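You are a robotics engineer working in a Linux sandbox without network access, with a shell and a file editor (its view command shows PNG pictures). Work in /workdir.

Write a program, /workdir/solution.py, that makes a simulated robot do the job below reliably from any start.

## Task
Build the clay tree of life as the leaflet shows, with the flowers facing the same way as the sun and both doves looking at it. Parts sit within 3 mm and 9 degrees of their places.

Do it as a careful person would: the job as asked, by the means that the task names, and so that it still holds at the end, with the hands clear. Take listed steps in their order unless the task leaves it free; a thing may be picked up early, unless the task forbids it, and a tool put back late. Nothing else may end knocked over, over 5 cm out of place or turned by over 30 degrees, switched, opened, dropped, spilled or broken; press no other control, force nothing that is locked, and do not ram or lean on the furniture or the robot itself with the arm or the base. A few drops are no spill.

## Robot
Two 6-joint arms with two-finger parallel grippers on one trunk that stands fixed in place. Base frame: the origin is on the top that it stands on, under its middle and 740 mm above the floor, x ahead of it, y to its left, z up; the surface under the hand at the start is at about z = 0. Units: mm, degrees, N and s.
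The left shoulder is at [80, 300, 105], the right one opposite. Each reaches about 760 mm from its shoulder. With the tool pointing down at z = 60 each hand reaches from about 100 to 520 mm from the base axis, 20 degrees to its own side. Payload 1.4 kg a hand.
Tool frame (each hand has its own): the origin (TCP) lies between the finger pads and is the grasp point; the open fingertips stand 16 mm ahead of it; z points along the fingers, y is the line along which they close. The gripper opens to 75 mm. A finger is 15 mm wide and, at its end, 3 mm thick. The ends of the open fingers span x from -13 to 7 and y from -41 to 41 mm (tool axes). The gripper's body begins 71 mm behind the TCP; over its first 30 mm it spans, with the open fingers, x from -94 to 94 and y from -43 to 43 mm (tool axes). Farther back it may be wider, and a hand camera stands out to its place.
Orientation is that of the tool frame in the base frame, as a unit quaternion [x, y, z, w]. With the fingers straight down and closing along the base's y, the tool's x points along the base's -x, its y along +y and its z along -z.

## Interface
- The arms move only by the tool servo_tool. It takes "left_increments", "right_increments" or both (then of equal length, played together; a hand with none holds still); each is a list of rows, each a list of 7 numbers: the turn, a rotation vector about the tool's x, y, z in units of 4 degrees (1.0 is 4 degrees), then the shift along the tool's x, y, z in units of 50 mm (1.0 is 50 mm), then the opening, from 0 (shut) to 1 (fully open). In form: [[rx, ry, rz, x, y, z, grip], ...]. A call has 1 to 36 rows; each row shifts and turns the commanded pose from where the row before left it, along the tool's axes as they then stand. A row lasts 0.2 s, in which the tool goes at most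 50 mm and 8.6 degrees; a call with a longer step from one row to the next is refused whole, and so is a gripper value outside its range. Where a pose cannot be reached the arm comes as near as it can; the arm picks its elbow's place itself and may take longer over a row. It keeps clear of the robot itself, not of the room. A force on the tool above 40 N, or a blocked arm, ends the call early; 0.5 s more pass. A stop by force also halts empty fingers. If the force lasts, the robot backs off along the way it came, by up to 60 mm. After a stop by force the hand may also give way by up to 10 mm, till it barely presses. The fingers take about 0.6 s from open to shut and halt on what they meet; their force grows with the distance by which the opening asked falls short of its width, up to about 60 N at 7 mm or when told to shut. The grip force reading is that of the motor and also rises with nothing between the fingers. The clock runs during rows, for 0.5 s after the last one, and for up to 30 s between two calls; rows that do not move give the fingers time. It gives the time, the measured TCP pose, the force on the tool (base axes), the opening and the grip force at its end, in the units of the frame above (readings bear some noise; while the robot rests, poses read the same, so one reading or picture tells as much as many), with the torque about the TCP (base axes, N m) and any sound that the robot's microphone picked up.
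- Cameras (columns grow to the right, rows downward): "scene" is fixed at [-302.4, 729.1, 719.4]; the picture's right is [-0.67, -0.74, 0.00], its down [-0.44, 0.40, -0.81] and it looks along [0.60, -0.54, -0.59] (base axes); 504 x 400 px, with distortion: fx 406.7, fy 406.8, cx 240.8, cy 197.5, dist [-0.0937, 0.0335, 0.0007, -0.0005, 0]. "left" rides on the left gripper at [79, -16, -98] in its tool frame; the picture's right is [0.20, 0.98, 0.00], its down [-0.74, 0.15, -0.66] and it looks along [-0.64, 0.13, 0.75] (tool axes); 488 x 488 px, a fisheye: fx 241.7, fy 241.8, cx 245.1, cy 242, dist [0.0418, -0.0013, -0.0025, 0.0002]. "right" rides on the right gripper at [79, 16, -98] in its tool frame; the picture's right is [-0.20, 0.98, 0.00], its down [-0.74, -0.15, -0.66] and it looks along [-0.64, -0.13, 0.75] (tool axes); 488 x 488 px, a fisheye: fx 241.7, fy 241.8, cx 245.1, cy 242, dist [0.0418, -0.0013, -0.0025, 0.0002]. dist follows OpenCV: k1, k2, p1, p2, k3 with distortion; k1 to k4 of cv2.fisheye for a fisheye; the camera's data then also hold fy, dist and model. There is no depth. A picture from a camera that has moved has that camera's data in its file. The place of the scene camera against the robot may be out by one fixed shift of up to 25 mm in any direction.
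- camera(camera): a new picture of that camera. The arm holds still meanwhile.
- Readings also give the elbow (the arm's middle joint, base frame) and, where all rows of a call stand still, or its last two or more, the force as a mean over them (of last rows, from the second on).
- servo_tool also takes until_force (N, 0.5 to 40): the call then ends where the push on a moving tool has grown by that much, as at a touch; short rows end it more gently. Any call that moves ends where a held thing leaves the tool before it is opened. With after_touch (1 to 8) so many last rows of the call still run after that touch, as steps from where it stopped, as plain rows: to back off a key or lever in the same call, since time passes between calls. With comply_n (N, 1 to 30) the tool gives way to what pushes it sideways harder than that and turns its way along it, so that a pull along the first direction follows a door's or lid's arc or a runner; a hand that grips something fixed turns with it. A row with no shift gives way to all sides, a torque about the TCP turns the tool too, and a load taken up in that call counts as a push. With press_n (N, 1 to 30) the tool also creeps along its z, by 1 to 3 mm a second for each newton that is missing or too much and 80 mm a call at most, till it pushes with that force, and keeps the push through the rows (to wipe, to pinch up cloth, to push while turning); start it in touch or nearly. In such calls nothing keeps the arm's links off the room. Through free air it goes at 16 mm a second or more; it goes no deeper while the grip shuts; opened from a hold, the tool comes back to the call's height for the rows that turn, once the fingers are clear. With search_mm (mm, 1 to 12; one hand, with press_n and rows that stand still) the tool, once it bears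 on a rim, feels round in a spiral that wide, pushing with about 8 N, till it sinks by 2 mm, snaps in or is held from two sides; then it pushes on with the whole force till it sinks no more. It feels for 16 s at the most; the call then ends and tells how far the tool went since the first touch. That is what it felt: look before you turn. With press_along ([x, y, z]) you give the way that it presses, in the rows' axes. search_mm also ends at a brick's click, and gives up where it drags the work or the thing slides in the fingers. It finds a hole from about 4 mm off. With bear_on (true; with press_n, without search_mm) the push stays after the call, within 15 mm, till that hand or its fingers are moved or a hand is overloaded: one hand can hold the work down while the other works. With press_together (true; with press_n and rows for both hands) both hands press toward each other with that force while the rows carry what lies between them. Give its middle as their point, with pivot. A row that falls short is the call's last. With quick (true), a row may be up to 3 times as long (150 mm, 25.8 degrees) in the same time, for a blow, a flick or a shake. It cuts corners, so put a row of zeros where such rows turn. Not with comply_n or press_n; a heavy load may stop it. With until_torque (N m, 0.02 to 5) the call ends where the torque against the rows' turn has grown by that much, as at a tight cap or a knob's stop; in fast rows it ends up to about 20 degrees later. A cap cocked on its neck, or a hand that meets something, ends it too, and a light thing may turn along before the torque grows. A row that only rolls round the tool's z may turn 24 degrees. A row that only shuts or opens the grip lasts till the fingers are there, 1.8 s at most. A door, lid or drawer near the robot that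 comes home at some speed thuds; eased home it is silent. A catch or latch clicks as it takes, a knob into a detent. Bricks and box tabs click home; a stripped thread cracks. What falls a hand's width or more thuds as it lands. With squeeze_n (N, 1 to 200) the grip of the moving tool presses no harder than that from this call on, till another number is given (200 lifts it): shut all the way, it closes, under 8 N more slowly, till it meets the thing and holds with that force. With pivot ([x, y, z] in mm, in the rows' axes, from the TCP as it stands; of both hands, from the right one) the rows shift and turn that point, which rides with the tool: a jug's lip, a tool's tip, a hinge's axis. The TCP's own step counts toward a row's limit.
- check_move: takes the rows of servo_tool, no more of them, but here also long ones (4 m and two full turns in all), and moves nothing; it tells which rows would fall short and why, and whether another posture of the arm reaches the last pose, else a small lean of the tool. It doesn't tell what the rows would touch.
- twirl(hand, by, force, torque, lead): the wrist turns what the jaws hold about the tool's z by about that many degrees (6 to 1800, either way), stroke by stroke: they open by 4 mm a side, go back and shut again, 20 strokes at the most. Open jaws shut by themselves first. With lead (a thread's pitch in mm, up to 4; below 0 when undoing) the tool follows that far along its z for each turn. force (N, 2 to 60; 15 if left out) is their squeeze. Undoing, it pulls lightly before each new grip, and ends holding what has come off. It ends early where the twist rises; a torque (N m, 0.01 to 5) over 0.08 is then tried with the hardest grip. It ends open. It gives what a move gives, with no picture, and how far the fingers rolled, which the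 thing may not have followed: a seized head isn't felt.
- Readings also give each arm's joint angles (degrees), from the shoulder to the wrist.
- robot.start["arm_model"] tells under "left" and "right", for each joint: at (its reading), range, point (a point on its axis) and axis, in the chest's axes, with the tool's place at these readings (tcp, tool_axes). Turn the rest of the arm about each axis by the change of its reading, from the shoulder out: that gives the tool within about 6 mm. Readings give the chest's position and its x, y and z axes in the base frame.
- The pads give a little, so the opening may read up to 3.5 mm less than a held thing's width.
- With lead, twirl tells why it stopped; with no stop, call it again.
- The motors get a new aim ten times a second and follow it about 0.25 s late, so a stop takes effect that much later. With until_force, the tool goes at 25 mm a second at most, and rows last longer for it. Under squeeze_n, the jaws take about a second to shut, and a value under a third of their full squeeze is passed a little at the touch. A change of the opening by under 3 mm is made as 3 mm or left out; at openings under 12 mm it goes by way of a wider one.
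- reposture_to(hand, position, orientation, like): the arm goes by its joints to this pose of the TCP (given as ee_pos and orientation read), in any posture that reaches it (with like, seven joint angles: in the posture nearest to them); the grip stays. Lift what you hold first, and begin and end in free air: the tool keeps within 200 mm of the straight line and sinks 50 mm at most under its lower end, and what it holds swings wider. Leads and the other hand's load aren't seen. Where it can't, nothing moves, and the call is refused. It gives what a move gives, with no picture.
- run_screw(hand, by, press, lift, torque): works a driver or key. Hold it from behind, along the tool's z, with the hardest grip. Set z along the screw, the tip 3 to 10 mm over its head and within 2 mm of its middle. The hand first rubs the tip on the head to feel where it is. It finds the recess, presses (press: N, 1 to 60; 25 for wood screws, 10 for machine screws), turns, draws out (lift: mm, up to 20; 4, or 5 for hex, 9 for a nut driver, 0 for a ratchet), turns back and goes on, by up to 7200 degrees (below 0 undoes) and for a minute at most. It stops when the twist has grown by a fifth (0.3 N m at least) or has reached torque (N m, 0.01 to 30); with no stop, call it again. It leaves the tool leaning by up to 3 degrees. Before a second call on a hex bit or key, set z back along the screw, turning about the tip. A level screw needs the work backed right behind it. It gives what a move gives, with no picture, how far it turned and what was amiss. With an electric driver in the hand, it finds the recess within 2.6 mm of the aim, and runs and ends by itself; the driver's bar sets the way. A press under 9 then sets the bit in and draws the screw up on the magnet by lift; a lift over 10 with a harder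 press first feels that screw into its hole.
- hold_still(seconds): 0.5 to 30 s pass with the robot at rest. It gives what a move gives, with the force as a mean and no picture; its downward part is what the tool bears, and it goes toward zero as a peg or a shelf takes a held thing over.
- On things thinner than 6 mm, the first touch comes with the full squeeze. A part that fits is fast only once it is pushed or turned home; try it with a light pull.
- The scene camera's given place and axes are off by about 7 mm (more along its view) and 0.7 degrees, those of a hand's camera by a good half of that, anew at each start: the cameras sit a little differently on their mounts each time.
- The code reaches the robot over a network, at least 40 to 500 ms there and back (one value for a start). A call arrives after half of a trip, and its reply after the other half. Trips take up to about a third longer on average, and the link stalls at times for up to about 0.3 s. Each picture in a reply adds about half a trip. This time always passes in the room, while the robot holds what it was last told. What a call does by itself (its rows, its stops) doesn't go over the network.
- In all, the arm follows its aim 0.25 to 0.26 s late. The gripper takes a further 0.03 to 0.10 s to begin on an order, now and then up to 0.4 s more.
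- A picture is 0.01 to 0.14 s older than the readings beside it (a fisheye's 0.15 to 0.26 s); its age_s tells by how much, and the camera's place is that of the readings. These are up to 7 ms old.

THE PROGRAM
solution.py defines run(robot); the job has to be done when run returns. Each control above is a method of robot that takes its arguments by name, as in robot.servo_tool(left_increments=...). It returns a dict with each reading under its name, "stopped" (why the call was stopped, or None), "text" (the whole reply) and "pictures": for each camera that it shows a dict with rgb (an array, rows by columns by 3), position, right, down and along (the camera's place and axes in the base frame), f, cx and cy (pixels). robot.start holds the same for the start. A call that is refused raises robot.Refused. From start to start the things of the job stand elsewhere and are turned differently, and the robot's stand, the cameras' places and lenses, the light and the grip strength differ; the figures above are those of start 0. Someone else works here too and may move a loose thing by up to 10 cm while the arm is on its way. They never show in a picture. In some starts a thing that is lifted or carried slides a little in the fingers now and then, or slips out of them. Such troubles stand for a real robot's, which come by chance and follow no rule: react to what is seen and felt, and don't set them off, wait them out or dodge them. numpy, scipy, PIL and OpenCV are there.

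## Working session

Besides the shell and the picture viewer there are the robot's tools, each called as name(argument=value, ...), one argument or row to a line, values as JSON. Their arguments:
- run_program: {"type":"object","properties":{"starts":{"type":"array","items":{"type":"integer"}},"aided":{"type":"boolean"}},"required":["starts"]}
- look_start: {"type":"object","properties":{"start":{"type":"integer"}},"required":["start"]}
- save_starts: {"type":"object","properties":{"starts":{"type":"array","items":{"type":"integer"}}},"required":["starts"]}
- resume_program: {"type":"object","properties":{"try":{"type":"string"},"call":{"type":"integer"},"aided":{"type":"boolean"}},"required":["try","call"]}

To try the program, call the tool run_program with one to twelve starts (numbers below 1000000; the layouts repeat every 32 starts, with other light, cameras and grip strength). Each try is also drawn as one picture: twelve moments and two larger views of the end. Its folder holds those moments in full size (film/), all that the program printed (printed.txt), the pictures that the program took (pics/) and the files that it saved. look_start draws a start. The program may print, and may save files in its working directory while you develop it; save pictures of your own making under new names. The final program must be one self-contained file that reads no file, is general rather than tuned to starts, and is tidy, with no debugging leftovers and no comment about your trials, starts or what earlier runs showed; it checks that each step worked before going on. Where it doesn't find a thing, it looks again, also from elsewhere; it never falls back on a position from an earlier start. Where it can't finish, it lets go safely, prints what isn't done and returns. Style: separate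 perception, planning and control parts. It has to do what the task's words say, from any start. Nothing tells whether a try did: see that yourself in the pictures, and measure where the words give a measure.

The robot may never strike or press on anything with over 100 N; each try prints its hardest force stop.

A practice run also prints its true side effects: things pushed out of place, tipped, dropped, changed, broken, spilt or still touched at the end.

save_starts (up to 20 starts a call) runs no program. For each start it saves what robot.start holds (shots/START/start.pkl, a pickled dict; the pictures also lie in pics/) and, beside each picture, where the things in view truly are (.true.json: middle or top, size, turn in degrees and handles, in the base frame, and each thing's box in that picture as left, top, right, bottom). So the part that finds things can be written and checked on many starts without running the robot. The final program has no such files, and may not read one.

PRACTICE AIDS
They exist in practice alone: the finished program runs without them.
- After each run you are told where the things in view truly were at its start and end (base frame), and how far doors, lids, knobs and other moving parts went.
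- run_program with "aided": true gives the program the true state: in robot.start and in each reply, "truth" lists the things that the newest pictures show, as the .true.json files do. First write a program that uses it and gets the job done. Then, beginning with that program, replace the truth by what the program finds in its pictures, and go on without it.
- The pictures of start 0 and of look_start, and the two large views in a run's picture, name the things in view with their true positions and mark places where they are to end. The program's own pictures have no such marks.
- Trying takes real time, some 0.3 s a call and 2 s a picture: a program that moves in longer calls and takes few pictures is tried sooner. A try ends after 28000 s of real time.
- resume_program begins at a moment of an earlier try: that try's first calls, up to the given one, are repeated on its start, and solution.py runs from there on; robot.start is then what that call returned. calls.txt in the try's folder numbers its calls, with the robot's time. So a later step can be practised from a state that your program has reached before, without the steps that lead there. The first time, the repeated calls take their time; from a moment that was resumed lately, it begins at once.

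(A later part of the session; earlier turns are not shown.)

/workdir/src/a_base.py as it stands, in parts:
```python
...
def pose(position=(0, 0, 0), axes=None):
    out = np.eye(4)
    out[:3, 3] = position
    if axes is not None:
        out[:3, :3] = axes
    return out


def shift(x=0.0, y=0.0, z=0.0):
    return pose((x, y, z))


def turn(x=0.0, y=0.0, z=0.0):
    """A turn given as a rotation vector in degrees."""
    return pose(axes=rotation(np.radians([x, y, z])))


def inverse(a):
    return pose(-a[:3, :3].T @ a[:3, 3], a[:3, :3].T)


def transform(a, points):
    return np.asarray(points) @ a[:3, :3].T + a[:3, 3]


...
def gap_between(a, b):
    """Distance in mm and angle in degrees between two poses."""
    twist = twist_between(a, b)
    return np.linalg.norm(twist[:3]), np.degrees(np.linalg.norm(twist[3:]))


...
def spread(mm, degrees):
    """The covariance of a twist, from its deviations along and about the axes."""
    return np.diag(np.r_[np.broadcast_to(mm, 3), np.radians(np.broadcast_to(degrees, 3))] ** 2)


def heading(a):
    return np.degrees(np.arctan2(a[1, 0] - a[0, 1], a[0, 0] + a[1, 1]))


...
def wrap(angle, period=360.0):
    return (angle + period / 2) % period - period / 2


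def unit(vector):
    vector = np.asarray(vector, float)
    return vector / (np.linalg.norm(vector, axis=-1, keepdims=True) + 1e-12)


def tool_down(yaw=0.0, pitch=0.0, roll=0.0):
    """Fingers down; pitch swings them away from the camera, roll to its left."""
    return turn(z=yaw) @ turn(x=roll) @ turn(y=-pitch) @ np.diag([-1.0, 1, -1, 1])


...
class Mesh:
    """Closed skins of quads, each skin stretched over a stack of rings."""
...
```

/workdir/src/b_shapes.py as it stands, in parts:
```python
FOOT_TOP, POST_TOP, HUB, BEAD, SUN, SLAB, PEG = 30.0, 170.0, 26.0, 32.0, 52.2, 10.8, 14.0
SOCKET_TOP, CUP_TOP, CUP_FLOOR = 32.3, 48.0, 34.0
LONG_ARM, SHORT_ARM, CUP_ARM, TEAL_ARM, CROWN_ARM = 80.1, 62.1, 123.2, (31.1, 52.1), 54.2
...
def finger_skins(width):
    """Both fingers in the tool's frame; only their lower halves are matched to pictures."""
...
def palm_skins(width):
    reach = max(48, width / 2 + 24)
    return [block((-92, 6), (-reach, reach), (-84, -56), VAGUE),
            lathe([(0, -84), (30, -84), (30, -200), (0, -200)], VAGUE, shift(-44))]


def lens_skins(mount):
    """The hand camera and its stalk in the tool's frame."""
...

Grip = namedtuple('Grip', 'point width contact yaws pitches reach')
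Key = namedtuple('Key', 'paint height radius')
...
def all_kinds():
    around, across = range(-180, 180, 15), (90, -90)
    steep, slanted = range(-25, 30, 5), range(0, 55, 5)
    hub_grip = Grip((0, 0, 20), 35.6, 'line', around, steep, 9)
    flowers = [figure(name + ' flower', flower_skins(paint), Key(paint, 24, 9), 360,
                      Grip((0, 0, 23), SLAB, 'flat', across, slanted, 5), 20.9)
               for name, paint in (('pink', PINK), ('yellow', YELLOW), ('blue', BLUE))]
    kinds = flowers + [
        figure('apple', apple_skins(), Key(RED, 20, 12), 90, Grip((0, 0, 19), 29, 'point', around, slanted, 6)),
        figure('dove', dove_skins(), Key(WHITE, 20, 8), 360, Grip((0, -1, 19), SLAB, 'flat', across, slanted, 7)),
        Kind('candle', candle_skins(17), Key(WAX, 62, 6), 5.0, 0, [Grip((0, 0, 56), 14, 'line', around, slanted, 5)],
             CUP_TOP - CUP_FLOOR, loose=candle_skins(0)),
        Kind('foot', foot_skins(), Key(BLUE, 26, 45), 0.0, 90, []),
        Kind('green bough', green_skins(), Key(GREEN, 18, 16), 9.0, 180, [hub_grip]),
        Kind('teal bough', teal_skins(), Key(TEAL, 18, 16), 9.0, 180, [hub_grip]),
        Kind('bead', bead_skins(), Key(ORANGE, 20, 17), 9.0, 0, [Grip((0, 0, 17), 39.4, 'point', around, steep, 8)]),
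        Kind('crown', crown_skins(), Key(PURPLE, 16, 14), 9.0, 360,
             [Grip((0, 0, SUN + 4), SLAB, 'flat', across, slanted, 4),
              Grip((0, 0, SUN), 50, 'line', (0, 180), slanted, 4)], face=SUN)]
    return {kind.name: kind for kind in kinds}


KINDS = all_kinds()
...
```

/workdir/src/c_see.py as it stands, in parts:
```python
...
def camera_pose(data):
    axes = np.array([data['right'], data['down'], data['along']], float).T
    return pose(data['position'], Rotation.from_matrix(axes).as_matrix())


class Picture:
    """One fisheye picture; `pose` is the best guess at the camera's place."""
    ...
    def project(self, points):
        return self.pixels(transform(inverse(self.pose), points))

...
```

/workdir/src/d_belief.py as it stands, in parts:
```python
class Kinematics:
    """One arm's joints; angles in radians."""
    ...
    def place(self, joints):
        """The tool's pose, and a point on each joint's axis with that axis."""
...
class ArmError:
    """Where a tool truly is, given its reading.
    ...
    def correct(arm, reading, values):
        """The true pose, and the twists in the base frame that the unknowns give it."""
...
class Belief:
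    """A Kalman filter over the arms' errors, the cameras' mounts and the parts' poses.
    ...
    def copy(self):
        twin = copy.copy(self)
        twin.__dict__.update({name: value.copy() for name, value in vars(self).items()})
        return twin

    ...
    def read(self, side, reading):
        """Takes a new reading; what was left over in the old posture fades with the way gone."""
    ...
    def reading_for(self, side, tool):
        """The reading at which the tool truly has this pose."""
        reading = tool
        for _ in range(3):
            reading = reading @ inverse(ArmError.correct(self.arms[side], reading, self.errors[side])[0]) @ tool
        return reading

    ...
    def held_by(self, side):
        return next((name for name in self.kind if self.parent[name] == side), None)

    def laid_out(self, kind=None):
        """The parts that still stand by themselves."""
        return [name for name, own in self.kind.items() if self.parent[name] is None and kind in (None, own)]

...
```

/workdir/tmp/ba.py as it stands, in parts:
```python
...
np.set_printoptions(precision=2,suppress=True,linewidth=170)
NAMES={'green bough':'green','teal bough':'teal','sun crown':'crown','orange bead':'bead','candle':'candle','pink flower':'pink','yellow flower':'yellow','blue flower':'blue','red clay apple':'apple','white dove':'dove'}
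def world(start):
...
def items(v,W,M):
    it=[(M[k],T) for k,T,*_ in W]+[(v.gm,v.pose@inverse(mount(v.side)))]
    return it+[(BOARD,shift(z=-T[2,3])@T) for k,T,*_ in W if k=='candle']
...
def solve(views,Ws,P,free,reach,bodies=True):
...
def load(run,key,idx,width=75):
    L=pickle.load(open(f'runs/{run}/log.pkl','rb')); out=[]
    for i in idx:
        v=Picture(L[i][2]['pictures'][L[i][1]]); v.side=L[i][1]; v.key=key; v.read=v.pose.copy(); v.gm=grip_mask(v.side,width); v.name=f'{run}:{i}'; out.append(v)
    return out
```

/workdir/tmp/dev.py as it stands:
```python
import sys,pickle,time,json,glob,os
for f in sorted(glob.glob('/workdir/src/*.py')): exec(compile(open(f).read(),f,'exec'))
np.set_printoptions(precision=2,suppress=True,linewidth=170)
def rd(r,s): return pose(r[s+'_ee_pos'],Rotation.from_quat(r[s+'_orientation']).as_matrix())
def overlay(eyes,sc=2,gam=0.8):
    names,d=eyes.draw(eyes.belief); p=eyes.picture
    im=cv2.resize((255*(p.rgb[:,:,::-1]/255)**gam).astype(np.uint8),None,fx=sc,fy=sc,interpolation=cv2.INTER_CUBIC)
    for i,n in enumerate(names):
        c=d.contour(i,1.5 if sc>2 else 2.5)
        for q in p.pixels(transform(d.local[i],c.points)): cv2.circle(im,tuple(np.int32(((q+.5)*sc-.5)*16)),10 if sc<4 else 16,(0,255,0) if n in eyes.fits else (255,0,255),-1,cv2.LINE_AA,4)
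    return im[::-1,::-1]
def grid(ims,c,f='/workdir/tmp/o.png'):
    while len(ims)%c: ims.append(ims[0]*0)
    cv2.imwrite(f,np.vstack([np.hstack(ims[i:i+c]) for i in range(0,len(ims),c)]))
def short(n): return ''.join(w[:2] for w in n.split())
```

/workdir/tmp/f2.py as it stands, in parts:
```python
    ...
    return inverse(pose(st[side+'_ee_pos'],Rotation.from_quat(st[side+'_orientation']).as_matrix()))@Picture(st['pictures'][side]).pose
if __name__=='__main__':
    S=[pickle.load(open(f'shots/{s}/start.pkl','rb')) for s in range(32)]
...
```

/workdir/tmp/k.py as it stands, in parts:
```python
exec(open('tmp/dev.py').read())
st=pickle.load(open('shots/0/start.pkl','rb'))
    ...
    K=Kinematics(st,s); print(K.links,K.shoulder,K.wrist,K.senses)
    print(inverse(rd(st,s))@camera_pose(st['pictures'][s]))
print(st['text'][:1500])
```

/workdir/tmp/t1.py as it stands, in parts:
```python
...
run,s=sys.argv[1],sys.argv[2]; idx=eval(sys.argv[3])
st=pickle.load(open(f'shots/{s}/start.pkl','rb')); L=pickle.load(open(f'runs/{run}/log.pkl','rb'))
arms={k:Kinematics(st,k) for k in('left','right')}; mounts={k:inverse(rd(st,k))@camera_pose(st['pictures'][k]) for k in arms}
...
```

View /workdir/runs/008_start1/film.png

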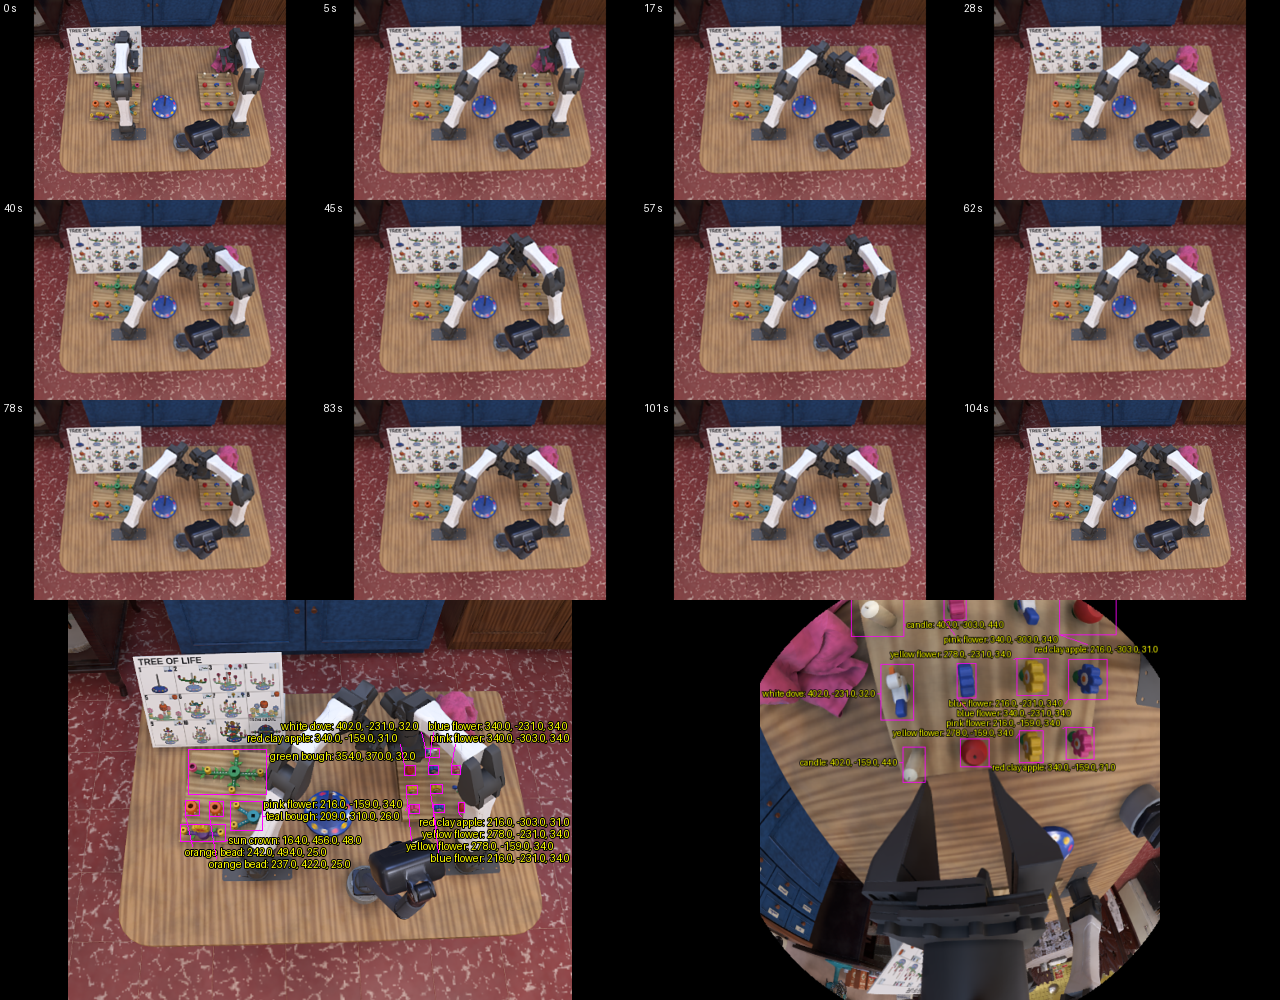

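```bash
cd /workdir; cut -c1-120 runs/011_start3/printed.txt | tail -78; cat tmp/sol_peg.py
```

```text
right cmd [ 300. -200.  130.] err [-0.1 -1.  -0.2] rot [-0.4  0.1 -0.4] F [1.0, 1.2, 0.7] None
right cmd [ 300. -170.  100.] err [-0.5  0.8  0.4] rot [ 0.2 -0.   0.3] F [-0.3, -0.9, 0.2] None
right cmd [ 300.5 -170.   100. ] err [-1.   0.7  0.3] rot [ 0.2 -0.   0.3] F [-0.4, -0.9, -0.1] None
right cmd [ 301. -170.  100.] err [-1.4  0.4  0.1] rot [ 0.2 -0.   0.3] F [-0.3, -0.2, 0.2] None
right cmd [ 301.5 -170.   100. ] err [-1.   0.  -0.1] rot [ 0.1 -0.1  0.1] F [-0.7, -0.3, 0.3] None
right cmd [ 302. -170.  100.] err [-1.5  0.  -0.1] rot [ 0.1 -0.1  0.1] F [-1.5, -0.7, -0.4] None
right cmd [ 302.5 -170.   100. ] err [-1.6  0.7 -0.3] rot [0.1 0.1 0.1] F [-1.8, -0.4, -1.1] None
right cmd [ 303. -170.  100.] err [-1.7  0.3 -0.5] rot [0.  0.1 0. ] F [-0.6, -0.2, -0.1] None
right cmd [ 303.5 -170.   100. ] err [-2.1  0.3 -0.4] rot [0.  0.1 0. ] F [-0.9, -0.3, -1.6] None
right cmd [ 304. -170.  100.] err [-2.1  0.8 -0.6] rot [0.  0.  0.2] F [-0.6, -1.0, -1.3] None
right cmd [ 303.5 -170.   100. ] err [-1.5  0.9 -0.5] rot [0.  0.  0.2] F [-0.4, -1.1, -0.2] None
right cmd [ 303. -170.  100.] err [-1.   0.6 -0.5] rot [0.  0.1 0. ] F [0.3, 0.1, 0.2] None
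right cmd [ 302.5 -170.   100. ] err [-0.5  0.6 -0.5] rot [0.  0.1 0. ] F [0.9, 0.0, 0.2] None
right cmd [ 302. -170.  100.] err [-1.   1.  -0.7] rot [0.  0.  0.2] F [0.9, -0.1, -0.2] None
right cmd [ 301.5 -170.   100. ] err [-0.6  1.  -0.7] rot [0.  0.  0.2] F [0.9, 1.8, 0.7] None
right cmd [ 301. -170.  100.] err [-0.1  0.9  0. ] rot [ 0.1 -0.1  0.1] F [1.3, 0.6, -0.2] None
right cmd [ 300.5 -170.   100. ] err [0.4 0.8 0. ] rot [ 0.1 -0.1  0.1] F [0.3, -0.2, 0.7] None
right cmd [ 300. -170.  100.] err [-0.6  0.6 -0.1] rot [ 0.1 -0.1  0.1] F [1.5, 1.1, 0.5] None
right cmd [ 300.  -169.5  100. ] err [-0.6  0.1 -0.2] rot [ 0.1 -0.1  0.1] F [1.6, -0.6, 1.0] None
right cmd [ 300. -169.  100.] err [-0.9  0.1  0. ] rot [0.1 0.1 0.3] F [0.9, -0.6, 1.2] None
right cmd [ 300.  -168.5  100. ] err [-1.  -0.1 -0.1] rot [0.  0.2 0.3] F [0.0, -1.0, -0.6] None
right cmd [ 300. -168.  100.] err [-1.3 -0.3 -0.2] rot [0.  0.2 0.3] F [0.2, 0.2, 1.1] None
right cmd [ 300.  -167.5  100. ] err [-1.7 -0.3 -0.2] rot [0.  0.2 0.3] F [-0.4, -0.4, -0.2] None
right cmd [ 300. -167.  100.] err [-1.8 -0.4 -0.3] rot [0.  0.2 0.3] F [0.5, 0.9, 0.1] None
right cmd [ 300.  -166.5  100. ] err [-2.  -0.6 -0.3] rot [0.  0.2 0.3] F [-0.4, 0.4, 0.2] None
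right cmd [ 300. -166.  100.] err [-2.  -1.  -0.2] rot [0.  0.2 0.3] F [1.0, 0.0, 0.4] None
right cmd [ 300.  -166.5  100. ] err [-2.  -0.5 -0.2] rot [0.  0.2 0.3] F [0.6, -0.6, 0.4] None
right cmd [ 300. -167.  100.] err [-2.   0.  -0.2] rot [0.  0.2 0.3] F [0.2, -0.4, -0.5] None
right cmd [ 300.  -167.5  100. ] err [-1.7  0.1 -0.4] rot [0.  0.2 0.2] F [-0.1, -0.3, -0.4] None
right cmd [ 300. -168.  100.] err [-1.7  0.3 -0.4] rot [0.  0.2 0.2] F [0.7, -0.3, 0.4] None
right cmd [ 300.  -168.5  100. ] err [-1.7  0.8 -0.4] rot [0.  0.2 0.2] F [1.0, 0.5, -0.4] None
right cmd [ 300. -169.  100.] err [-1.6  0.6 -0.5] rot [0.  0.2 0. ] F [0.9, 0.8, 1.5] None
right cmd [ 300.  -169.5  100. ] err [-1.6  1.1 -0.6] rot [0.  0.2 0. ] F [0.5, 1.3, 0.3] None
right cmd [ 300. -170.  100.] err [-1.5  0.6 -0.6] rot [ 0.   0.2 -0.1] F [1.7, 0.2, -0.1] None
right cmd [ 300.  -170.   100.5] err [-1.3  0.5 -1. ] rot [ 0.   0.2 -0.1] F [-0.1, 0.0, -0.9] None
right cmd [ 300. -170.  101.] err [-1.3  0.5 -1.5] rot [ 0.   0.2 -0.1] F [0.3, 0.1, -0.8] None
right cmd [ 300.  -170.   101.5] err [-0.5  0.6 -1.2] rot [ 0.2  0.  -0.1] F [0.3, 0.5, -0.5] None
right cmd [ 300. -170.  102.] err [-0.4  0.6 -1.6] rot [ 0.2  0.  -0.1] F [-0.3, 0.8, -1.3] None
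right cmd [ 300.  -170.   102.5] err [-0.5  0.6 -0.8] rot [ 0.2  0.  -0.1] F [-0.2, -0.1, -1.0] None
right cmd [ 300. -170.  103.] err [-0.5  0.6 -1.2] rot [ 0.2  0.  -0.1] F [-0.2, 0.0, -0.6] None
right cmd [ 300.  -170.   103.5] err [-0.9  0.6 -0.8] rot [ 0.2  0.  -0.1] F [0.3, 0.1, -0.2] None
right cmd [ 300. -170.  104.] err [-0.9  0.6 -0.9] rot [ 0.2  0.  -0.1] F [1.0, -0.5, -0.7] None
right cmd [ 300.  -170.   103.5] err [-1.1  0.6 -0.7] rot [ 0.2  0.  -0.1] F [0.4, 0.1, 1.0] None
right cmd [ 300. -170.  103.] err [-1.1  0.5 -0.2] rot [ 0.2  0.  -0.1] F [2.4, 0.5, 1.5] None
right cmd [ 300.  -170.   102.5] err [-0.9  0.3 -0.1] rot [ 0.2  0.  -0.2] F [0.0, 0.1, 0.0] None
right cmd [ 300. -170.  102.] err [-0.9  0.2  0.4] rot [ 0.   0.1 -0.2] F [0.8, 0.0, 1.0] None
right cmd [ 300.  -170.   101.5] err [-0.9  0.   0.1] rot [ 0.   0.1 -0.2] F [-0.1, 0.9, 0.6] None
right cmd [ 300. -170.  101.] err [-1.   0.   0.6] rot [ 0.   0.1 -0.2] F [0.4, 0.6, 0.8] None
right cmd [ 300.  -170.   100.5] err [-1.3  0.   0. ] rot [ 0.   0.2 -0.1] F [-0.2, 0.3, 0.8] None
right cmd [ 300. -170.  100.] err [-1.3  0.   0.5] rot [ 0.   0.2 -0.1] F [0.4, -0.2, 1.1] None
right cmd [ 300. -170.  106.] err [-0.2  0.5 -0.2] rot [ 0.1 -0.  -0.1] F [-0.6, 0.1, -0.5] None
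right cmd [ 300. -170.  100.] err [-1.3  0.2  0.1] rot [ 0.   0.1 -0.1] F [0.8, 0.7, 0.5] None
right cmd [ 300. -170.  106.] err [-0.7  0.3 -1.9] rot [ 0.1 -0.  -0.1] F [0.2, -0.2, -2.2] None
right cmd [ 300. -170.  100.] err [-1.3  0.4  0.4] rot [ 0.   0.1 -0.1] F [-0.2, 0.9, -0.4] None
right cmd [ 300. -170.  106.] err [-0.4  0.6 -1. ] rot [ 0.2 -0.1  0.1] F [0.5, 1.1, -0.9] None
right cmd [ 300. -170.  100.] err [-0.7  0.8  0.6] rot [ 0.1 -0.  -0. ] F [0.5, -0.1, 2.0] None
right cmd [ 300. -170.  106.] err [-0.9  0.8 -1.6] rot [ 0.1 -0.  -0. ] F [-0.2, -0.1, -0.5] None
right cmd [ 300. -170.  100.] err [-1.1  0.9  0.3] rot [0.  0.1 0. ] F [-0.1, -0.3, 0.4] None
right cmd [ 300. -170.  106.] err [-1.2  0.9 -1.9] rot [ 0.1 -0.1  0.1] F [0.1, 0.2, -1.0] None
right cmd [ 300. -170.  100.] err [-1.1  1.  -0.2] rot [ 0.1 -0.  -0. ] F [0.3, 0.7, 0.7] None
right cmd [ 300. -170.  106.] err [ 0.   0.7 -1.4] rot [ 0.1 -0.  -0.1] F [0.3, -0.1, -1.2] None
right cmd [ 300. -170.  100.] err [-0.6  1.   0.4] rot [ 0.1 -0.  -0. ] F [0.5, -0.6, 0.4] None
right cmd [ 300. -170.  106.] err [-0.3  1.6 -1.4] rot [ 0.1 -0.  -0. ] F [-0.3, -0.6, -0.8] None
right cmd [ 300. -170.  100.] err [-0.5  1.   0. ] rot [ 0.1 -0.  -0. ] F [-0.6, 0.4, 0.9] None
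right cmd [ 300.3 -170.   106. ] err [-0.2  0.9 -1.7] rot [ 0.1 -0.  -0.1] F [-0.1, -0.1, -0.7] None
right cmd [ 300.3 -170.   100. ] err [-0.9  1.  -0.4] rot [ 0.1 -0.  -0.1] F [-0.3, 0.4, 0.6] None
right cmd [ 300.6 -170.   106. ] err [-1.   1.1 -2.1] rot [ 0.1 -0.  -0. ] F [0.2, 1.0, -0.4] None
right cmd [ 300.6 -170.   100. ] err [-1.6  0.7 -0.1] rot [0.  0.1 0. ] F [1.4, 0.9, 0.8] None
right cmd [ 300.9 -170.   106. ] err [-0.8  0.3 -1.9] rot [ 0.1 -0.  -0.1] F [-0.3, 0.9, -1.3] None
right cmd [ 300.9 -170.   100. ] err [-1.5 -0.3 -0.5] rot [ 0.   0.1 -0.2] F [0.4, 0.0, 1.3] None
right cmd [ 301.2 -170.   106. ] err [-1.1  0.2 -2.1] rot [ 0.1 -0.  -0.1] F [-0.8, 0.2, -0.8] None
right cmd [ 301.2 -170.   100. ] err [-0.8  0.4 -0.1] rot [ 0.   0.1 -0.1] F [0.4, 0.9, 0.5] None
right cmd [ 301.5 -170.   106. ] err [-0.2  0.  -1.6] rot [ 0.1 -0.  -0.3] F [-0.9, 0.6, -1.5] None
right cmd [ 301.5 -170.   100. ] err [-1.  -0.2 -1.3] rot [ 0.   0.1 -0.2] F [0.4, -0.6, 0.5] None
def run(robot):
    tr = robot.start['truth']
    get = lambda n, k=0: [t for t in tr if t['name'] == n][k]
    A = Arm(robot, 'right'); L = Arm(robot, 'left')
    def sn(cam, tag):
        r = robot.camera(camera=cam); LOG.append((tag, cam, r, robot_last[0])); pickle.dump(LOG, open('log.pkl', 'wb'))
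    robot_last = [robot.start]
    def go(a, *x, **k):
        robot_last[0] = a.go(*x, **k); return robot_last[0]
    for g in (1, 0.6, 0.4, 0.2, 0):
        go(L, orient(-40, 0), [330, 200, 130], grip=g, wait=3); sn('left', 'fingers')
        go(A, orient(60, 0), [330, -130, 150], grip=g, wait=3); sn('right', 'fingers')
    R = orient(-120, 45)
    go(L, orient(-80, 20), [380, 200, 170]); go(L, R, np.array([345, 110, 130]) - R @ np.array([79., -16, -98]))
    for n, k, dz in (('pink flower', 1, 46), ('yellow flower', 1, 46), ('red clay apple', 0, 44), ('candle', 0, 68)):
        t = get(n, k); c = np.array(t['centre'])
        Rg = orient(t['yaw']+180, 25)
        c[2] = 120; go(A, Rg, c, grip=0.7); sn('right', n)
        c[2] = dz; go(A, Rg, c, step=15, wait=1); sn('right', n)
        r = go(A, Rg, c, grip=0, wait=4, squeeze_n=20); print(r['right_grip_width'], r['right_finger_force']); sn('right', n)
        c2 = c+[0, 0, 70]; go(A, Rg, c2, step=10); sn('right', n)
        go(A, Rg, [230, -90, 125]);
        for yaw in (90, 50):
            go(A, orient(yaw, 25), [225, -10, 110], wait=1); sn('left', n)
        sn('right', n)
        go(A, Rg, [230, -90, 125]); go(A, Rg, c2); go(A, Rg, c+[0, 0, 20], step=10)
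        r = go(A, Rg, c+[0, 0, 0], step=2, until_force=6); print(r['text'][:200])
        go(A, A.R, A.p, grip=0.6, wait=3); go(A, Rg, c2)
```

```bash
cd /workdir; cat > tmp/k2.py <<'E'
exec(open('tmp/dev.py').read())
ims=[]
for s in range(32):
    st=pickle.load(open(f'shots/{s}/start.pkl','rb')); T=json.load(open(f'shots/{s}/pics/000_left.true.json'))['things']
    p=Picture(st['pictures']['left'],np.zeros(3))
    xs=np.arange(300,640,2.); ys=np.arange(620,120,-2.)
    g=np.stack(np.meshgrid(xs,ys,[0.]),-1)[:,:,0]; px=p.project(g).astype(np.float32)
    im=cv2.remap(p.rgb,px[...,0],px[...,1],cv2.INTER_LINEAR)[:,:,::-1].copy()
    for x in (450,500): cv2.line(im,(int((x-300)/2),0),(int((x-300)/2),250),(0,0,255),1)
    gb=[t for t in T if t['name']=='green bough'][0]
    cv2.putText(im,f"{s} {gb['centre'][0]:.0f} {gb['yaw']+90:.0f}",(2,14),0,.45,(255,255,255),1); ims.append(im)
grid(ims,8)
E
python tmp/k2.py
```

```text
(no output)
```

View /workdir/tmp/o.png

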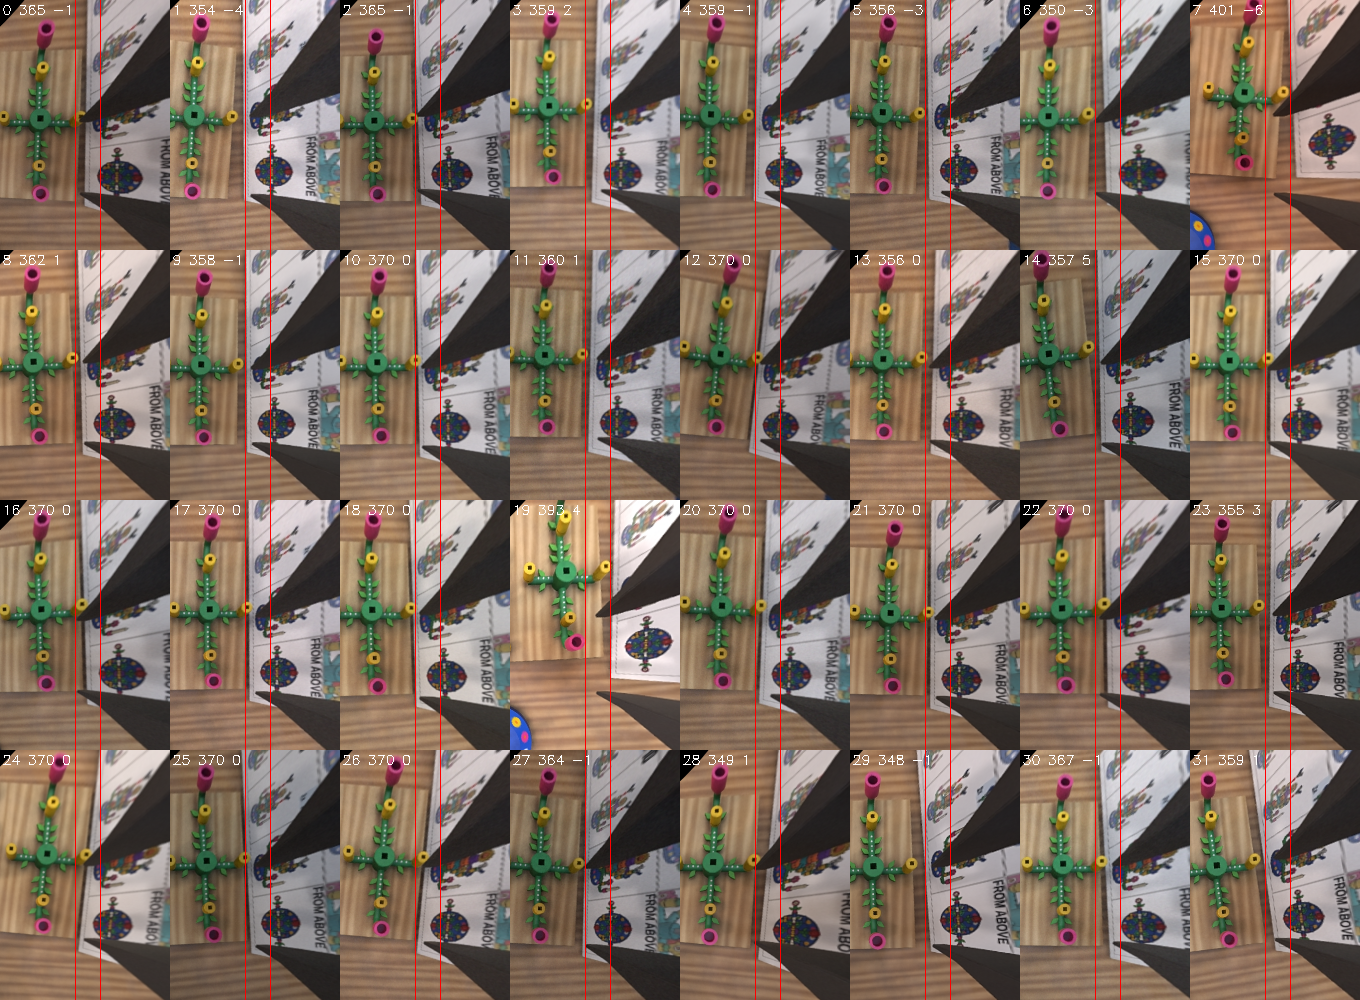

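```bash
cd /workdir; cat > src/e_plan.py <<'E'


# ======================================================================
# Planning
# ======================================================================

Place = namedtuple('Place', 'kind holder local')
Plan = namedtuple('Plan', 'side name grip hold turn drop score')
FOOT = 'foot 1'


def leaflet():
    """The places in the leaflet's order. Of two like places, the far one comes first."""
    def pair(kind, holder, x, y, z=SOCKET_TOP):
        return [Place(kind, holder + ' 1', shift(k * x if not y else x, k * y, z)) for k in (1, -1)]

    def on_post(kind, z):
        return [Place(kind, FOOT, shift(z=FOOT_TOP + z))]

    doves = [Place('dove', 'crown 1', turn(z=yaw) @ shift(0, CROWN_ARM, SOCKET_TOP)) for yaw in (0, 180)]
    return (on_post('green bough', 0)
            + pair('apple', 'green bough', SHORT_ARM, 0) + pair('pink flower', 'green bough', 0, LONG_ARM)
            + pair('candle', 'green bough', 0, CUP_ARM, CUP_FLOOR)
            + on_post('bead', HUB) + on_post('teal bough', HUB + BEAD)
            + pair('yellow flower', 'teal bough', -TEAL_ARM[0], TEAL_ARM[1])
            + pair('blue flower', 'teal bough', TEAL_ARM[0], TEAL_ARM[1])
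            + on_post('bead', 2 * HUB + BEAD) + on_post('crown', 2 * HUB + 2 * BEAD) + doves)


def stroke(place):
    """How far a part goes down from its first touch to its seat."""
    return KINDS[place.kind].stem or POST_TOP - place.local[2, 3]


def opening_for(grip):
    return min(round(grip.width + 15), 75)


def segment_distance(points, start, end):
    share = np.clip((points - start) @ (end - start) / np.sum((end - start) ** 2), 0, 1)
    return np.linalg.norm(points - start - share[:, None] * (end - start), axis=1)


@lru_cache(None)
def hand_cloud(width):
    return np.vstack([Mesh(finger_skins(width)).cloud(3.5), Mesh(palm_skins(width)).cloud(7.0)])


class Room:
    """What one arm has to keep clear of."""
    FAR = 25.0

    def __init__(self, planner, side, without=None):
        belief = planner.belief
        self.planner, self.belief, self.side, self.arm = planner, belief, side, belief.arms[side]
        clouds = [transform(belief.pose(name), kind.cloud) for name, kind in belief.kind.items()
                  if name != without and belief.parent[name] != side]
        self.parts = cKDTree(np.vstack(clouds + [np.zeros((1, 3))]))
        self.bodies = [(np.zeros(3), np.array([0, 0, 700.0]), 60)]
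        for other, arm in belief.arms.items():
            self.bodies.append((arm.points[0] * (1, 1, 0), arm.points[0] + (0, 0, 60), 48))
            if other != side:
                points = arm.place(arm.solve(belief.readings[other])[0])[1]
                self.bodies += [(points[1], points[2], 50), (points[2], points[3], 50),
                                (points[3], belief.pose(other)[:3, 3], 115)]

    def clearance(self, tool, joints, cloud):
        """The least distance from the arm, and from a cloud that rides on its tool, to anything else."""
        points, coarse = transform(tool, cloud), transform(tool, cloud[::4])
        links = self.arm.place(joints)[1]
        forearm = np.vstack([np.linspace(links[2], links[3], 8), np.linspace(links[3], links[5], 4)])
        gaps = [self.parts.query(points, distance_upper_bound=self.FAR)[0].min(),
                self.parts.query(forearm, distance_upper_bound=self.FAR + 42)[0].min() - 42,
                self.planner.headroom(points[points[:, 2] < 60] if points[:, 2].min() < 60 else coarse, coarse),
                segment_distance(coarse, links[1], links[2]).min() - 36]
        for start, end, radius in self.bodies:
            gaps += [segment_distance(coarse, start, end).min() - radius,
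                     segment_distance(forearm, start, end).min() - radius - 42]
        return min(self.FAR, *gaps)


class Planner:
    """Chooses grips, leans, viewpoints and paths."""

    def __init__(self, belief):
        self.belief, self.boards, self.limits = belief, np.zeros((0, 4)), {}
        self.lens = {side: Mesh(lens_skins(belief.local[side + ' camera'])).cloud(3.5) for side in belief.arms}

    def note_table(self):
        """Boards lie under the parts that are laid out; what stands beyond the farthest ones is unknown."""
        belief = self.belief
        self.boards = np.array([(*belief.pose(name)[:2, 3], belief.kind[name].radius + 30, belief.kind[name].rest)
                                for name in belief.laid_out()]).reshape(-1, 4)
        points = np.vstack([transform(belief.pose(name), belief.kind[name].sparse) for name in belief.kind])
        self.limits = {sign: points[sign * points[:, 1] > 0, 0].max(initial=400) + 10 for sign in (1, -1)}

    def headroom(self, low, coarse):
        on_board = np.linalg.norm(low[:, None, :2] - self.boards[:, :2], axis=2) < self.boards[:, 2]
        gap = np.min(low[:, 2] - np.max(on_board * self.boards[:, 3], 1, initial=0))
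        for sign, limit in self.limits.items():
            beyond = coarse[sign * coarse[:, 1] > 120]
            gap = np.min(limit + 0.6 * beyond[:, 2] - beyond[:, 0], initial=gap)
        return gap

    def cloud(self, side, width, load=False):
        """The hand with its camera, and with what it holds, in the tool's frame."""
        clouds = [hand_cloud(round(width)), self.lens[side]]
        held = self.belief.held_by(side)
        if load and held:
            clouds.append(transform(self.belief.local[held], self.belief.kind[held].cloud))
        return np.vstack(clouds)

    def joints(self, side, tool):
        return self.belief.arms[side].solve(self.belief.reading_for(side, tool))

    def seat(self, place):
        return self.belief.pose(place.holder) @ place.local

    def ease(self, room, tool, cloud, rise, drops=(0,)):
        """Rates a pose and the way straight up from it; below 0 it won't do.

        Also gives the first of the drops, heights above the pose, at which the hand has room.
        """
        if min(room.arm.solve(shift(z=z) @ tool)[1] for z in (0, rise)) < -8:
            return -9, 0
        (joints, margin), (high_joints, high_margin) = (self.joints(room.side, shift(z=z) @ tool) for z in (0, rise))
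        margin = min(margin, high_margin)
        if margin < 0:
            return margin / 8, 0
        for drop in drops:
            gap = room.clearance(shift(z=drop) @ tool, joints, cloud)
            if gap > 5:
                break
        for share in (0.5, 1):
            if gap > 3:
                gap = min(gap, 2 + room.clearance(shift(z=share * rise) @ tool, joints + share * (high_joints - joints), cloud))
        return min(np.tanh(margin / 8), np.tanh((gap - 3) / 7)) - drop / 60, drop

    def holds(self, kind, side):
        """The ways of gripping a kind of part in which the open hand is clear of it."""
        own = cKDTree(kind.cloud)
        for grip in kind.grips:
            cloud = self.cloud(side, opening_for(grip))
            for pitch, yaw in product(grip.pitches, grip.yaws):
                hold = shift(*grip.point) @ tool_down(yaw, pitch) @ shift(2, 0, -grip.reach)
                if own.query(transform(hold, cloud), distance_upper_bound=4)[0].min() > 3.5:
                    yield grip, yaw, pitch, hold

    def choose(self, place, names, shunned=()):
        """The best arm, part and grip for a place, or None."""
        kind, seat, plans = KINDS[place.kind], self.seat(place), []
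        drops = (0,) if kind.stem else (0, 4, 8, 12, 16)
        for side in self.belief.arms:
            rooms, placings = {name: Room(self, side, name) for name in names}, {}
            for (grip, yaw, pitch, hold), name in product(self.holds(kind, side), names):
                if (side, name) in shunned:
                    continue
                cloud, picking = self.cloud(side, opening_for(grip)), None
                for spin in range(-180, 180, kind.period or 15) if kind.period < 360 else [0]:
                    key = grip.point, wrap(yaw + spin), pitch
                    if key not in placings:
                        placings[key] = self.ease(rooms[name], seat @ turn(z=spin) @ hold, cloud, stroke(place) + 8, drops)
                    placing, drop = placings[key]
                    if placing <= 0:
                        continue
                    if picking is None:
                        picking = self.ease(rooms[name], self.belief.pose(name) @ hold, cloud, 40)[0]
                    if picking > 0:
                        way = np.linalg.norm(self.belief.pose(name)[:2, 3] - self.belief.arms[side].points[0, :2])
                        cost = abs(pitch - grip.best) / 80 + abs(spin) / 2000 + way / 3000
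                        plans.append(Plan(side, name, grip, hold, spin, drop,
                                          min(picking, placing) + 0.2 * (picking + placing) - cost))
        return max(plans, key=lambda plan: plan.score, default=None)

    @staticmethod
    def poised(kind, seat, height, corner, aside=0.0, tilt=0.0):
        """A part's pose with its tip above its hole's rim, set off and leaning toward one corner."""
        toward = unit([*corner, 0])
        return (seat @ shift(*aside * toward) @ shift(z=kind.tip + kind.stem + height)
                @ turn(*tilt * np.cross([0, 0, 1], toward)) @ shift(z=-kind.tip))

    def corners(self, side, seat, width, tilt):
        """The corners of a hole toward which the held part may lean, the easiest first."""
        name, room, cloud = self.belief.held_by(side), Room(self, side), self.cloud(side, width)
        kind, hold = self.belief.kind[name], inverse(self.belief.local[name])
        rated = sorted(((self.ease(room, self.poised(kind, seat, -3, corner, 5, tilt) @ hold, cloud, 12)[0], corner)
                        for corner in product((1, -1), repeat=2)), reverse=True)
        return [corner for ease, corner in rated if ease > min(0.3, rated[0][0] - 0.01)]

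    def _within_reach(self, side, tool):
        limits = self.belief.arms[side].limits
        return np.clip(self.joints(side, tool)[0], limits[:, 0] + 0.03, limits[:, 1] - 0.03)

    def route(self, side, goal, width):
        """Readings along a clear way to a pose, kept as low as it may be; None if there is none."""
        arm, start, room = self.belief.arms[side], self.belief.pose(side), Room(self, side)
        cloud = self.cloud(side, width, load=True)

        def gap(joints):
            tool = ArmError.correct(arm, arm.place(joints)[0], self.belief.errors[side])[0]
            return room.clearance(tool, joints, cloud)

        first, last = arm.solve(self.belief.readings[side])[0], self._within_reach(side, goal)
        ends = [(arm.place(joints)[0][:3, 3], gap(joints) - 1.5) for joints in (first, last)]
        lowest = min(start[2, 3], goal[2, 3])
        for margin in (14, 7):
            for rise, out in sorted(product(range(0, 260, 25), (0, 50, 100, -50)), key=lambda p: p[0] + abs(p[1]) * 0.7):
                raised = [self._within_reach(side, shift(z=max(lowest + rise - end[2, 3], 0)) @ end) for end in (start, goal)]
                middle = arm.place(np.mean(raised, 0))[0]
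                middle[:2, 3] += out * unit(middle[:2, 3] - arm.points[0, :2])
                middle = np.clip(arm.solve(middle)[0], arm.limits[:, 0] + 0.03, arm.limits[:, 1] - 0.03)
                path = self._fill([first, raised[0], middle, raised[1], last])
                readings = [arm.place(joints)[0] for joints in path]
                needs = [min(margin, *(least + np.linalg.norm(reading[:3, 3] - at) / 8 for at, least in ends))
                         for reading in readings]
                order = np.argsort(np.arange(len(path)) % 4, kind='stable')
                if all(gap(path[k]) >= needs[k] for k in order):
                    return readings
        return None

    @staticmethod
    def _fill(knots):
        """Joint angles in even steps from knot to knot."""
        path = []
        for start, end in zip(knots, knots[1:]):
            count = int(np.ceil(np.max(np.abs(end - start) * (430, 400, 350, 230, 200, 170)) / 16))
            path += [start + (end - start) * (k + 1) / count for k in range(count)]
        return path or knots[-1:]

    def lookouts(self, side):
        """Poses from which an arm's camera sweeps its side of the table."""
        sign, shoulder = (1 if side == 'left' else -1), self.belief.arms[side].points[0]
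        sweep = {'left': ((0, 290), (25, 250), (48, 250), (-35, 240)), 'right': ((0, 270), (-22, 230), (-30, 310), (-55, 330))}
        more = ((-10, 350), (-45, 280), (20, 330), (-62, 260), (60, 300), (5, 220))
        return [shift(*shoulder[:2], 215) @ turn(z=sign * bearing) @ shift(reach) @ tool_down(0, 14)
                for bearing, reach in sweep[side] + more]

    def viewpoints(self, side, point):
        """Poses from which a point shows clear of the fingers, those near the present one first."""
        room, cloud, found = Room(self, side), self.cloud(side, 75), []
        mount = self.belief.local[side + ' camera']
        for yaw, pitch, distance in product(range(-150, 180, 30), (0, 15, 30), (190, 240)):
            tool = tool_down(yaw, pitch)
            tool[:3, 3] = point - tool[:3, :3] @ transform(mount, distance * unit([0, -0.45, 1]))
            if self.ease(room, tool, cloud, 0)[0] > 0.6:
                found.append(tool)
        return sorted(found, key=lambda tool: np.dot(gap_between(self.belief.pose(side), tool), (1, 2)))
E
python - <<'E'
import re
p='/workdir/src/b_shapes.py'; s=open(p).read()
s=s.replace("Grip = namedtuple('Grip', 'point width contact yaws pitches reach')","Grip = namedtuple('Grip', 'point width contact yaws pitches reach best', defaults=[25])")
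s=s.replace("hub_grip = Grip((0, 0, 20), 35.6, 'line', around, steep, 9)","hub_grip = Grip((0, 0, 20), 35.6, 'line', around, steep, 9, 0)")
s=s.replace("[Grip((0, 0, 17), 39.4, 'point', around, steep, 8)]","[Grip((0, 0, 17), 39.4, 'point', around, steep, 8, 0)]")
open(p,'w').write(s)
E
cat > tmp/t2.py <<'E'
exec(open('tmp/dev.py').read())
def truth_belief(s):
    st=pickle.load(open(f'shots/{s}/start.pkl','rb')); T=json.load(open(f'shots/{s}/pics/000_left.true.json'))['things']
    arms={k:Kinematics(st,k) for k in('left','right')}; mounts={k:inverse(rd(st,k))@camera_pose(st['pictures'][k]) for k in arms}
    B=Belief(arms,mounts)
    for k in arms: B.read(k,rd(st,k))
    nm={'sun crown':'crown','orange bead':'bead','red clay apple':'apple','white dove':'dove'}; cnt={}
    def add(k,x,y,yaw):
        cnt[k]=cnt.get(k,0)+1; B.put(f'{k} {cnt[k]}',KINDS[k],None,shift(x,y,KINDS[k].rest)@turn(z=yaw if KINDS[k].period else 0),spread(1,1))
    for t in T: add(nm.get(t['name'],t['name']),*t['centre'][:2],t['yaw']+90)
    if cnt['dove']<2:
        a=[B.pose(n) for n in ('yellow flower 1','yellow flower 2')]; a.sort(key=lambda p:p[1,3]); p=a[0]@shift(0,-72); add('dove',p[0,3],p[1,3],heading(p))
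    f={7:(265,115),19:(265,140)}.get(s,(220,90)); add('foot',*f,0)
    return B
if __name__=='__main__':
  for s in eval(sys.argv[1]):
    B=truth_belief(s); P=Planner(B); P.note_table(); print('start',s)
    for pl in leaflet():
        t=time.time(); plan=P.choose(pl,B.laid_out(KINDS[pl.kind]))
        if plan is None: print(pl.kind,pl.local[:3,3],'NONE'); name=B.laid_out(KINDS[pl.kind])[0]
        else:
            name=plan.name; h=plan.hold
            print(pl.kind,pl.local[:2,3],plan.side,B.pose(name)[:2,3].round(),'yaw %.0f pitch %.0f'%(np.degrees(np.arctan2(-h[0,1],h[1,1])),np.degrees(np.arcsin(-h[2,0]))),'turn',plan.turn,'drop',plan.drop,'score %.2f  %.1fs'%(plan.score,time.time()-t))
        B.put(name,None,pl.holder,pl.local,spread(1,1))
E
python tmp/t2.py "[1]"
```

```text
start 1
green bough [ 0.  0. 30.] NONE
apple [62.1  0. ] right [ 216. -303.] yaw 90 pitch 25 turn 0 drop 0 score 0.58  11.2s
apple [-62.1   0. ] right [ 340. -159.] yaw 135 pitch 10 turn 0 drop 0 score 0.57  10.1s
pink flower [ 0.  80.1] left [ 216. -159.] yaw -90 pitch 25 turn 0 drop 0 score 0.83  0.7s
pink flower [  0.  -80.1] right [ 340. -303.] yaw 90 pitch 25 turn 0 drop 0 score 0.90  0.8s
candle [  0.  123.2] right [ 402. -303.] yaw 75 pitch 50 turn 0 drop 0 score 0.94  5.9s
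candle [   0.  -123.2] right [ 402. -159.] yaw 75 pitch 25 turn 0 drop 0 score 1.27  8.9s
bead [0. 0.] left [237. 422.] yaw -90 pitch -25 turn -90 drop 0 score 0.48  4.1s
teal bough [0. 0.] left [209. 310.] yaw -75 pitch 15 turn 0 drop 4 score 0.57  1.2s
yellow flower [-31.1  52.1] right [ 278. -231.] yaw 90 pitch 25 turn 0 drop 0 score 0.92  0.6s
yellow flower [-31.1 -52.1] right [ 278. -159.] yaw 90 pitch 25 turn 0 drop 0 score 0.91  0.7s
blue flower [31.1 52.1] right [ 216. -231.] yaw 90 pitch 30 turn 0 drop 0 score 0.85  0.7s
blue flower [ 31.1 -52.1] right [ 340. -231.] yaw 90 pitch 25 turn 0 drop 0 score 0.90  0.4s
bead [0. 0.] left [242. 494.] yaw -45 pitch 15 turn 0 drop 0 score 0.48  3.5s
crown [0. 0.] left [164. 456.] yaw -0 pitch 50 turn 0 drop 0 score 0.84  0.4s
dove [ 0.  54.2] right [ 278. -303.] yaw 90 pitch 35 turn 0 drop 0 score 0.45  0.3s
dove [ -0.  -54.2] right [ 402. -231.] yaw -90 pitch 25 turn 0 drop 0 score 0.62  0.2s
```

```bash
cd /workdir; cat > tmp/t3.py <<'E'
import sys; sys.argv=['', '[]']
exec(open('tmp/t2.py').read())
B=truth_belief(1); P=Planner(B); P.note_table(); pl=leaflet()[0]; name='green bough 1'; kind=KINDS[pl.kind]; g=kind.grips[0]
for side in ('left','right'):
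  room=Room(P,side,name); cloud=P.cloud(side,opening_for(g)); own=cKDTree(kind.cloud)
  for pitch in (-35,-30,-25,-20,-15,-10):
    out=[]
    for yaw in range(-180,180,15):
        hold=shift(*g.point)@tool_down(yaw,pitch)@shift(2,0,-g.reach); tool=P.seat(pl)@hold
        j,m=P.joints(side,tool); m2=P.joints(side,shift(z=148)@tool)[1]
        if min(m,m2)<-3: continue
        pk=B.pose(name)@hold; jp,mp=P.joints(side,pk)
        out.append('%d:[m%.0f/%.0f g%.0f,%.0f own%.0f pm%.0f pg%.0f]'%(yaw,m,m2,room.clearance(tool,j,cloud),room.clearance(shift(z=12)@tool,j,cloud),own.query(transform(hold,cloud))[0].min(),mp,room.clearance(pk,jp,cloud)))
    print(side,pitch,' '.join(out))
E
python tmp/t3.py
```

```text
left -35 -180:[m20/10 g13,20 own1 pm-36 pg1] -165:[m36/1 g0,0 own2 pm-58 pg0] 60:[m36/1 g13,19 own1 pm-2 pg-0] 75:[m19/10 g13,19 own0 pm5 pg12] 90:[m-2/-2 g13,20 own0 pm14 pg12] 165:[m-1/-1 g13,19 own2 pm-14 pg1]
left -30 -180:[m17/8 g11,20 own0 pm-37 pg1] -165:[m34/1 g11,12 own2 pm-59 pg1] 60:[m34/1 g12,19 own1 pm3 pg6] 75:[m16/8 g11,19 own1 pm9 pg12]
left -25 -180:[m14/6 g7,16 own0 pm-37 pg9] -165:[m31/0 g7,15 own3 pm-59 pg9] 60:[m31/0 g8,14 own1 pm8 pg12] 75:[m13/6 g8,15 own0 pm13 pg12]
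left -20 -180:[m11/4 g5,10 own1 pm-38 pg12] -165:[m28/-1 g5,10 own2 pm-59 pg12] 60:[m27/-0 g5,9 own2 pm12 pg12] 75:[m10/4 g5,9 own2 pm17 pg12]
left -15 -180:[m8/2 g2,5 own0 pm-39 pg12] -165:[m25/-2 g2,4 own2 pm-59 pg12] 60:[m24/-2 g3,3 own4 pm17 pg12] 75:[m7/2 g2,4 own2 pm21 pg12]
left -10 -180:[m5/-1 g1,1 own1 pm-40 pg12] -165:[m21/-3 g1,1 own2 pm-59 pg12] 60:[m21/-3 g1,0 own3 pm21 pg12] 75:[m4/-1 g0,1 own2 pm24 pg12]
right -35 -180:[m23/3 g-22,-22 own1 pm-58 pg-61] -165:[m4/4 g-16,-16 own2 pm-42 pg-63] -60:[m4/4 g13,19 own0 pm-37 pg-111] -45:[m23/3 g13,18 own3 pm-52 pg-108]
right -30 -180:[m22/-0 g-14,-14 own0 pm-59 pg-70] -165:[m4/4 g-8,-8 own2 pm-46 pg-66] -60:[m3/3 g12,19 own1 pm-41 pg-113] -45:[m21/0 g12,18 own4 pm-54 pg-114]
right -25 -180:[m20/-3 g-6,-6 own0 pm-61 pg-77] -165:[m3/3 g0,0 own3 pm-49 pg-67] -60:[m2/2 g8,15 own2 pm-45 pg-113] -45:[m20/-3 g8,14 own6 pm-57 pg-114]
right -20 -165:[m2/2 g5,9 own2 pm-53 pg-65] -60:[m1/1 g5,9 own2 pm-49 pg-110]
right -15 -165:[m0/-1 g2,4 own2 pm-56 pg-62] -60:[m-0/-1 g2,4 own4 pm-53 pg-111]
right -10 
```

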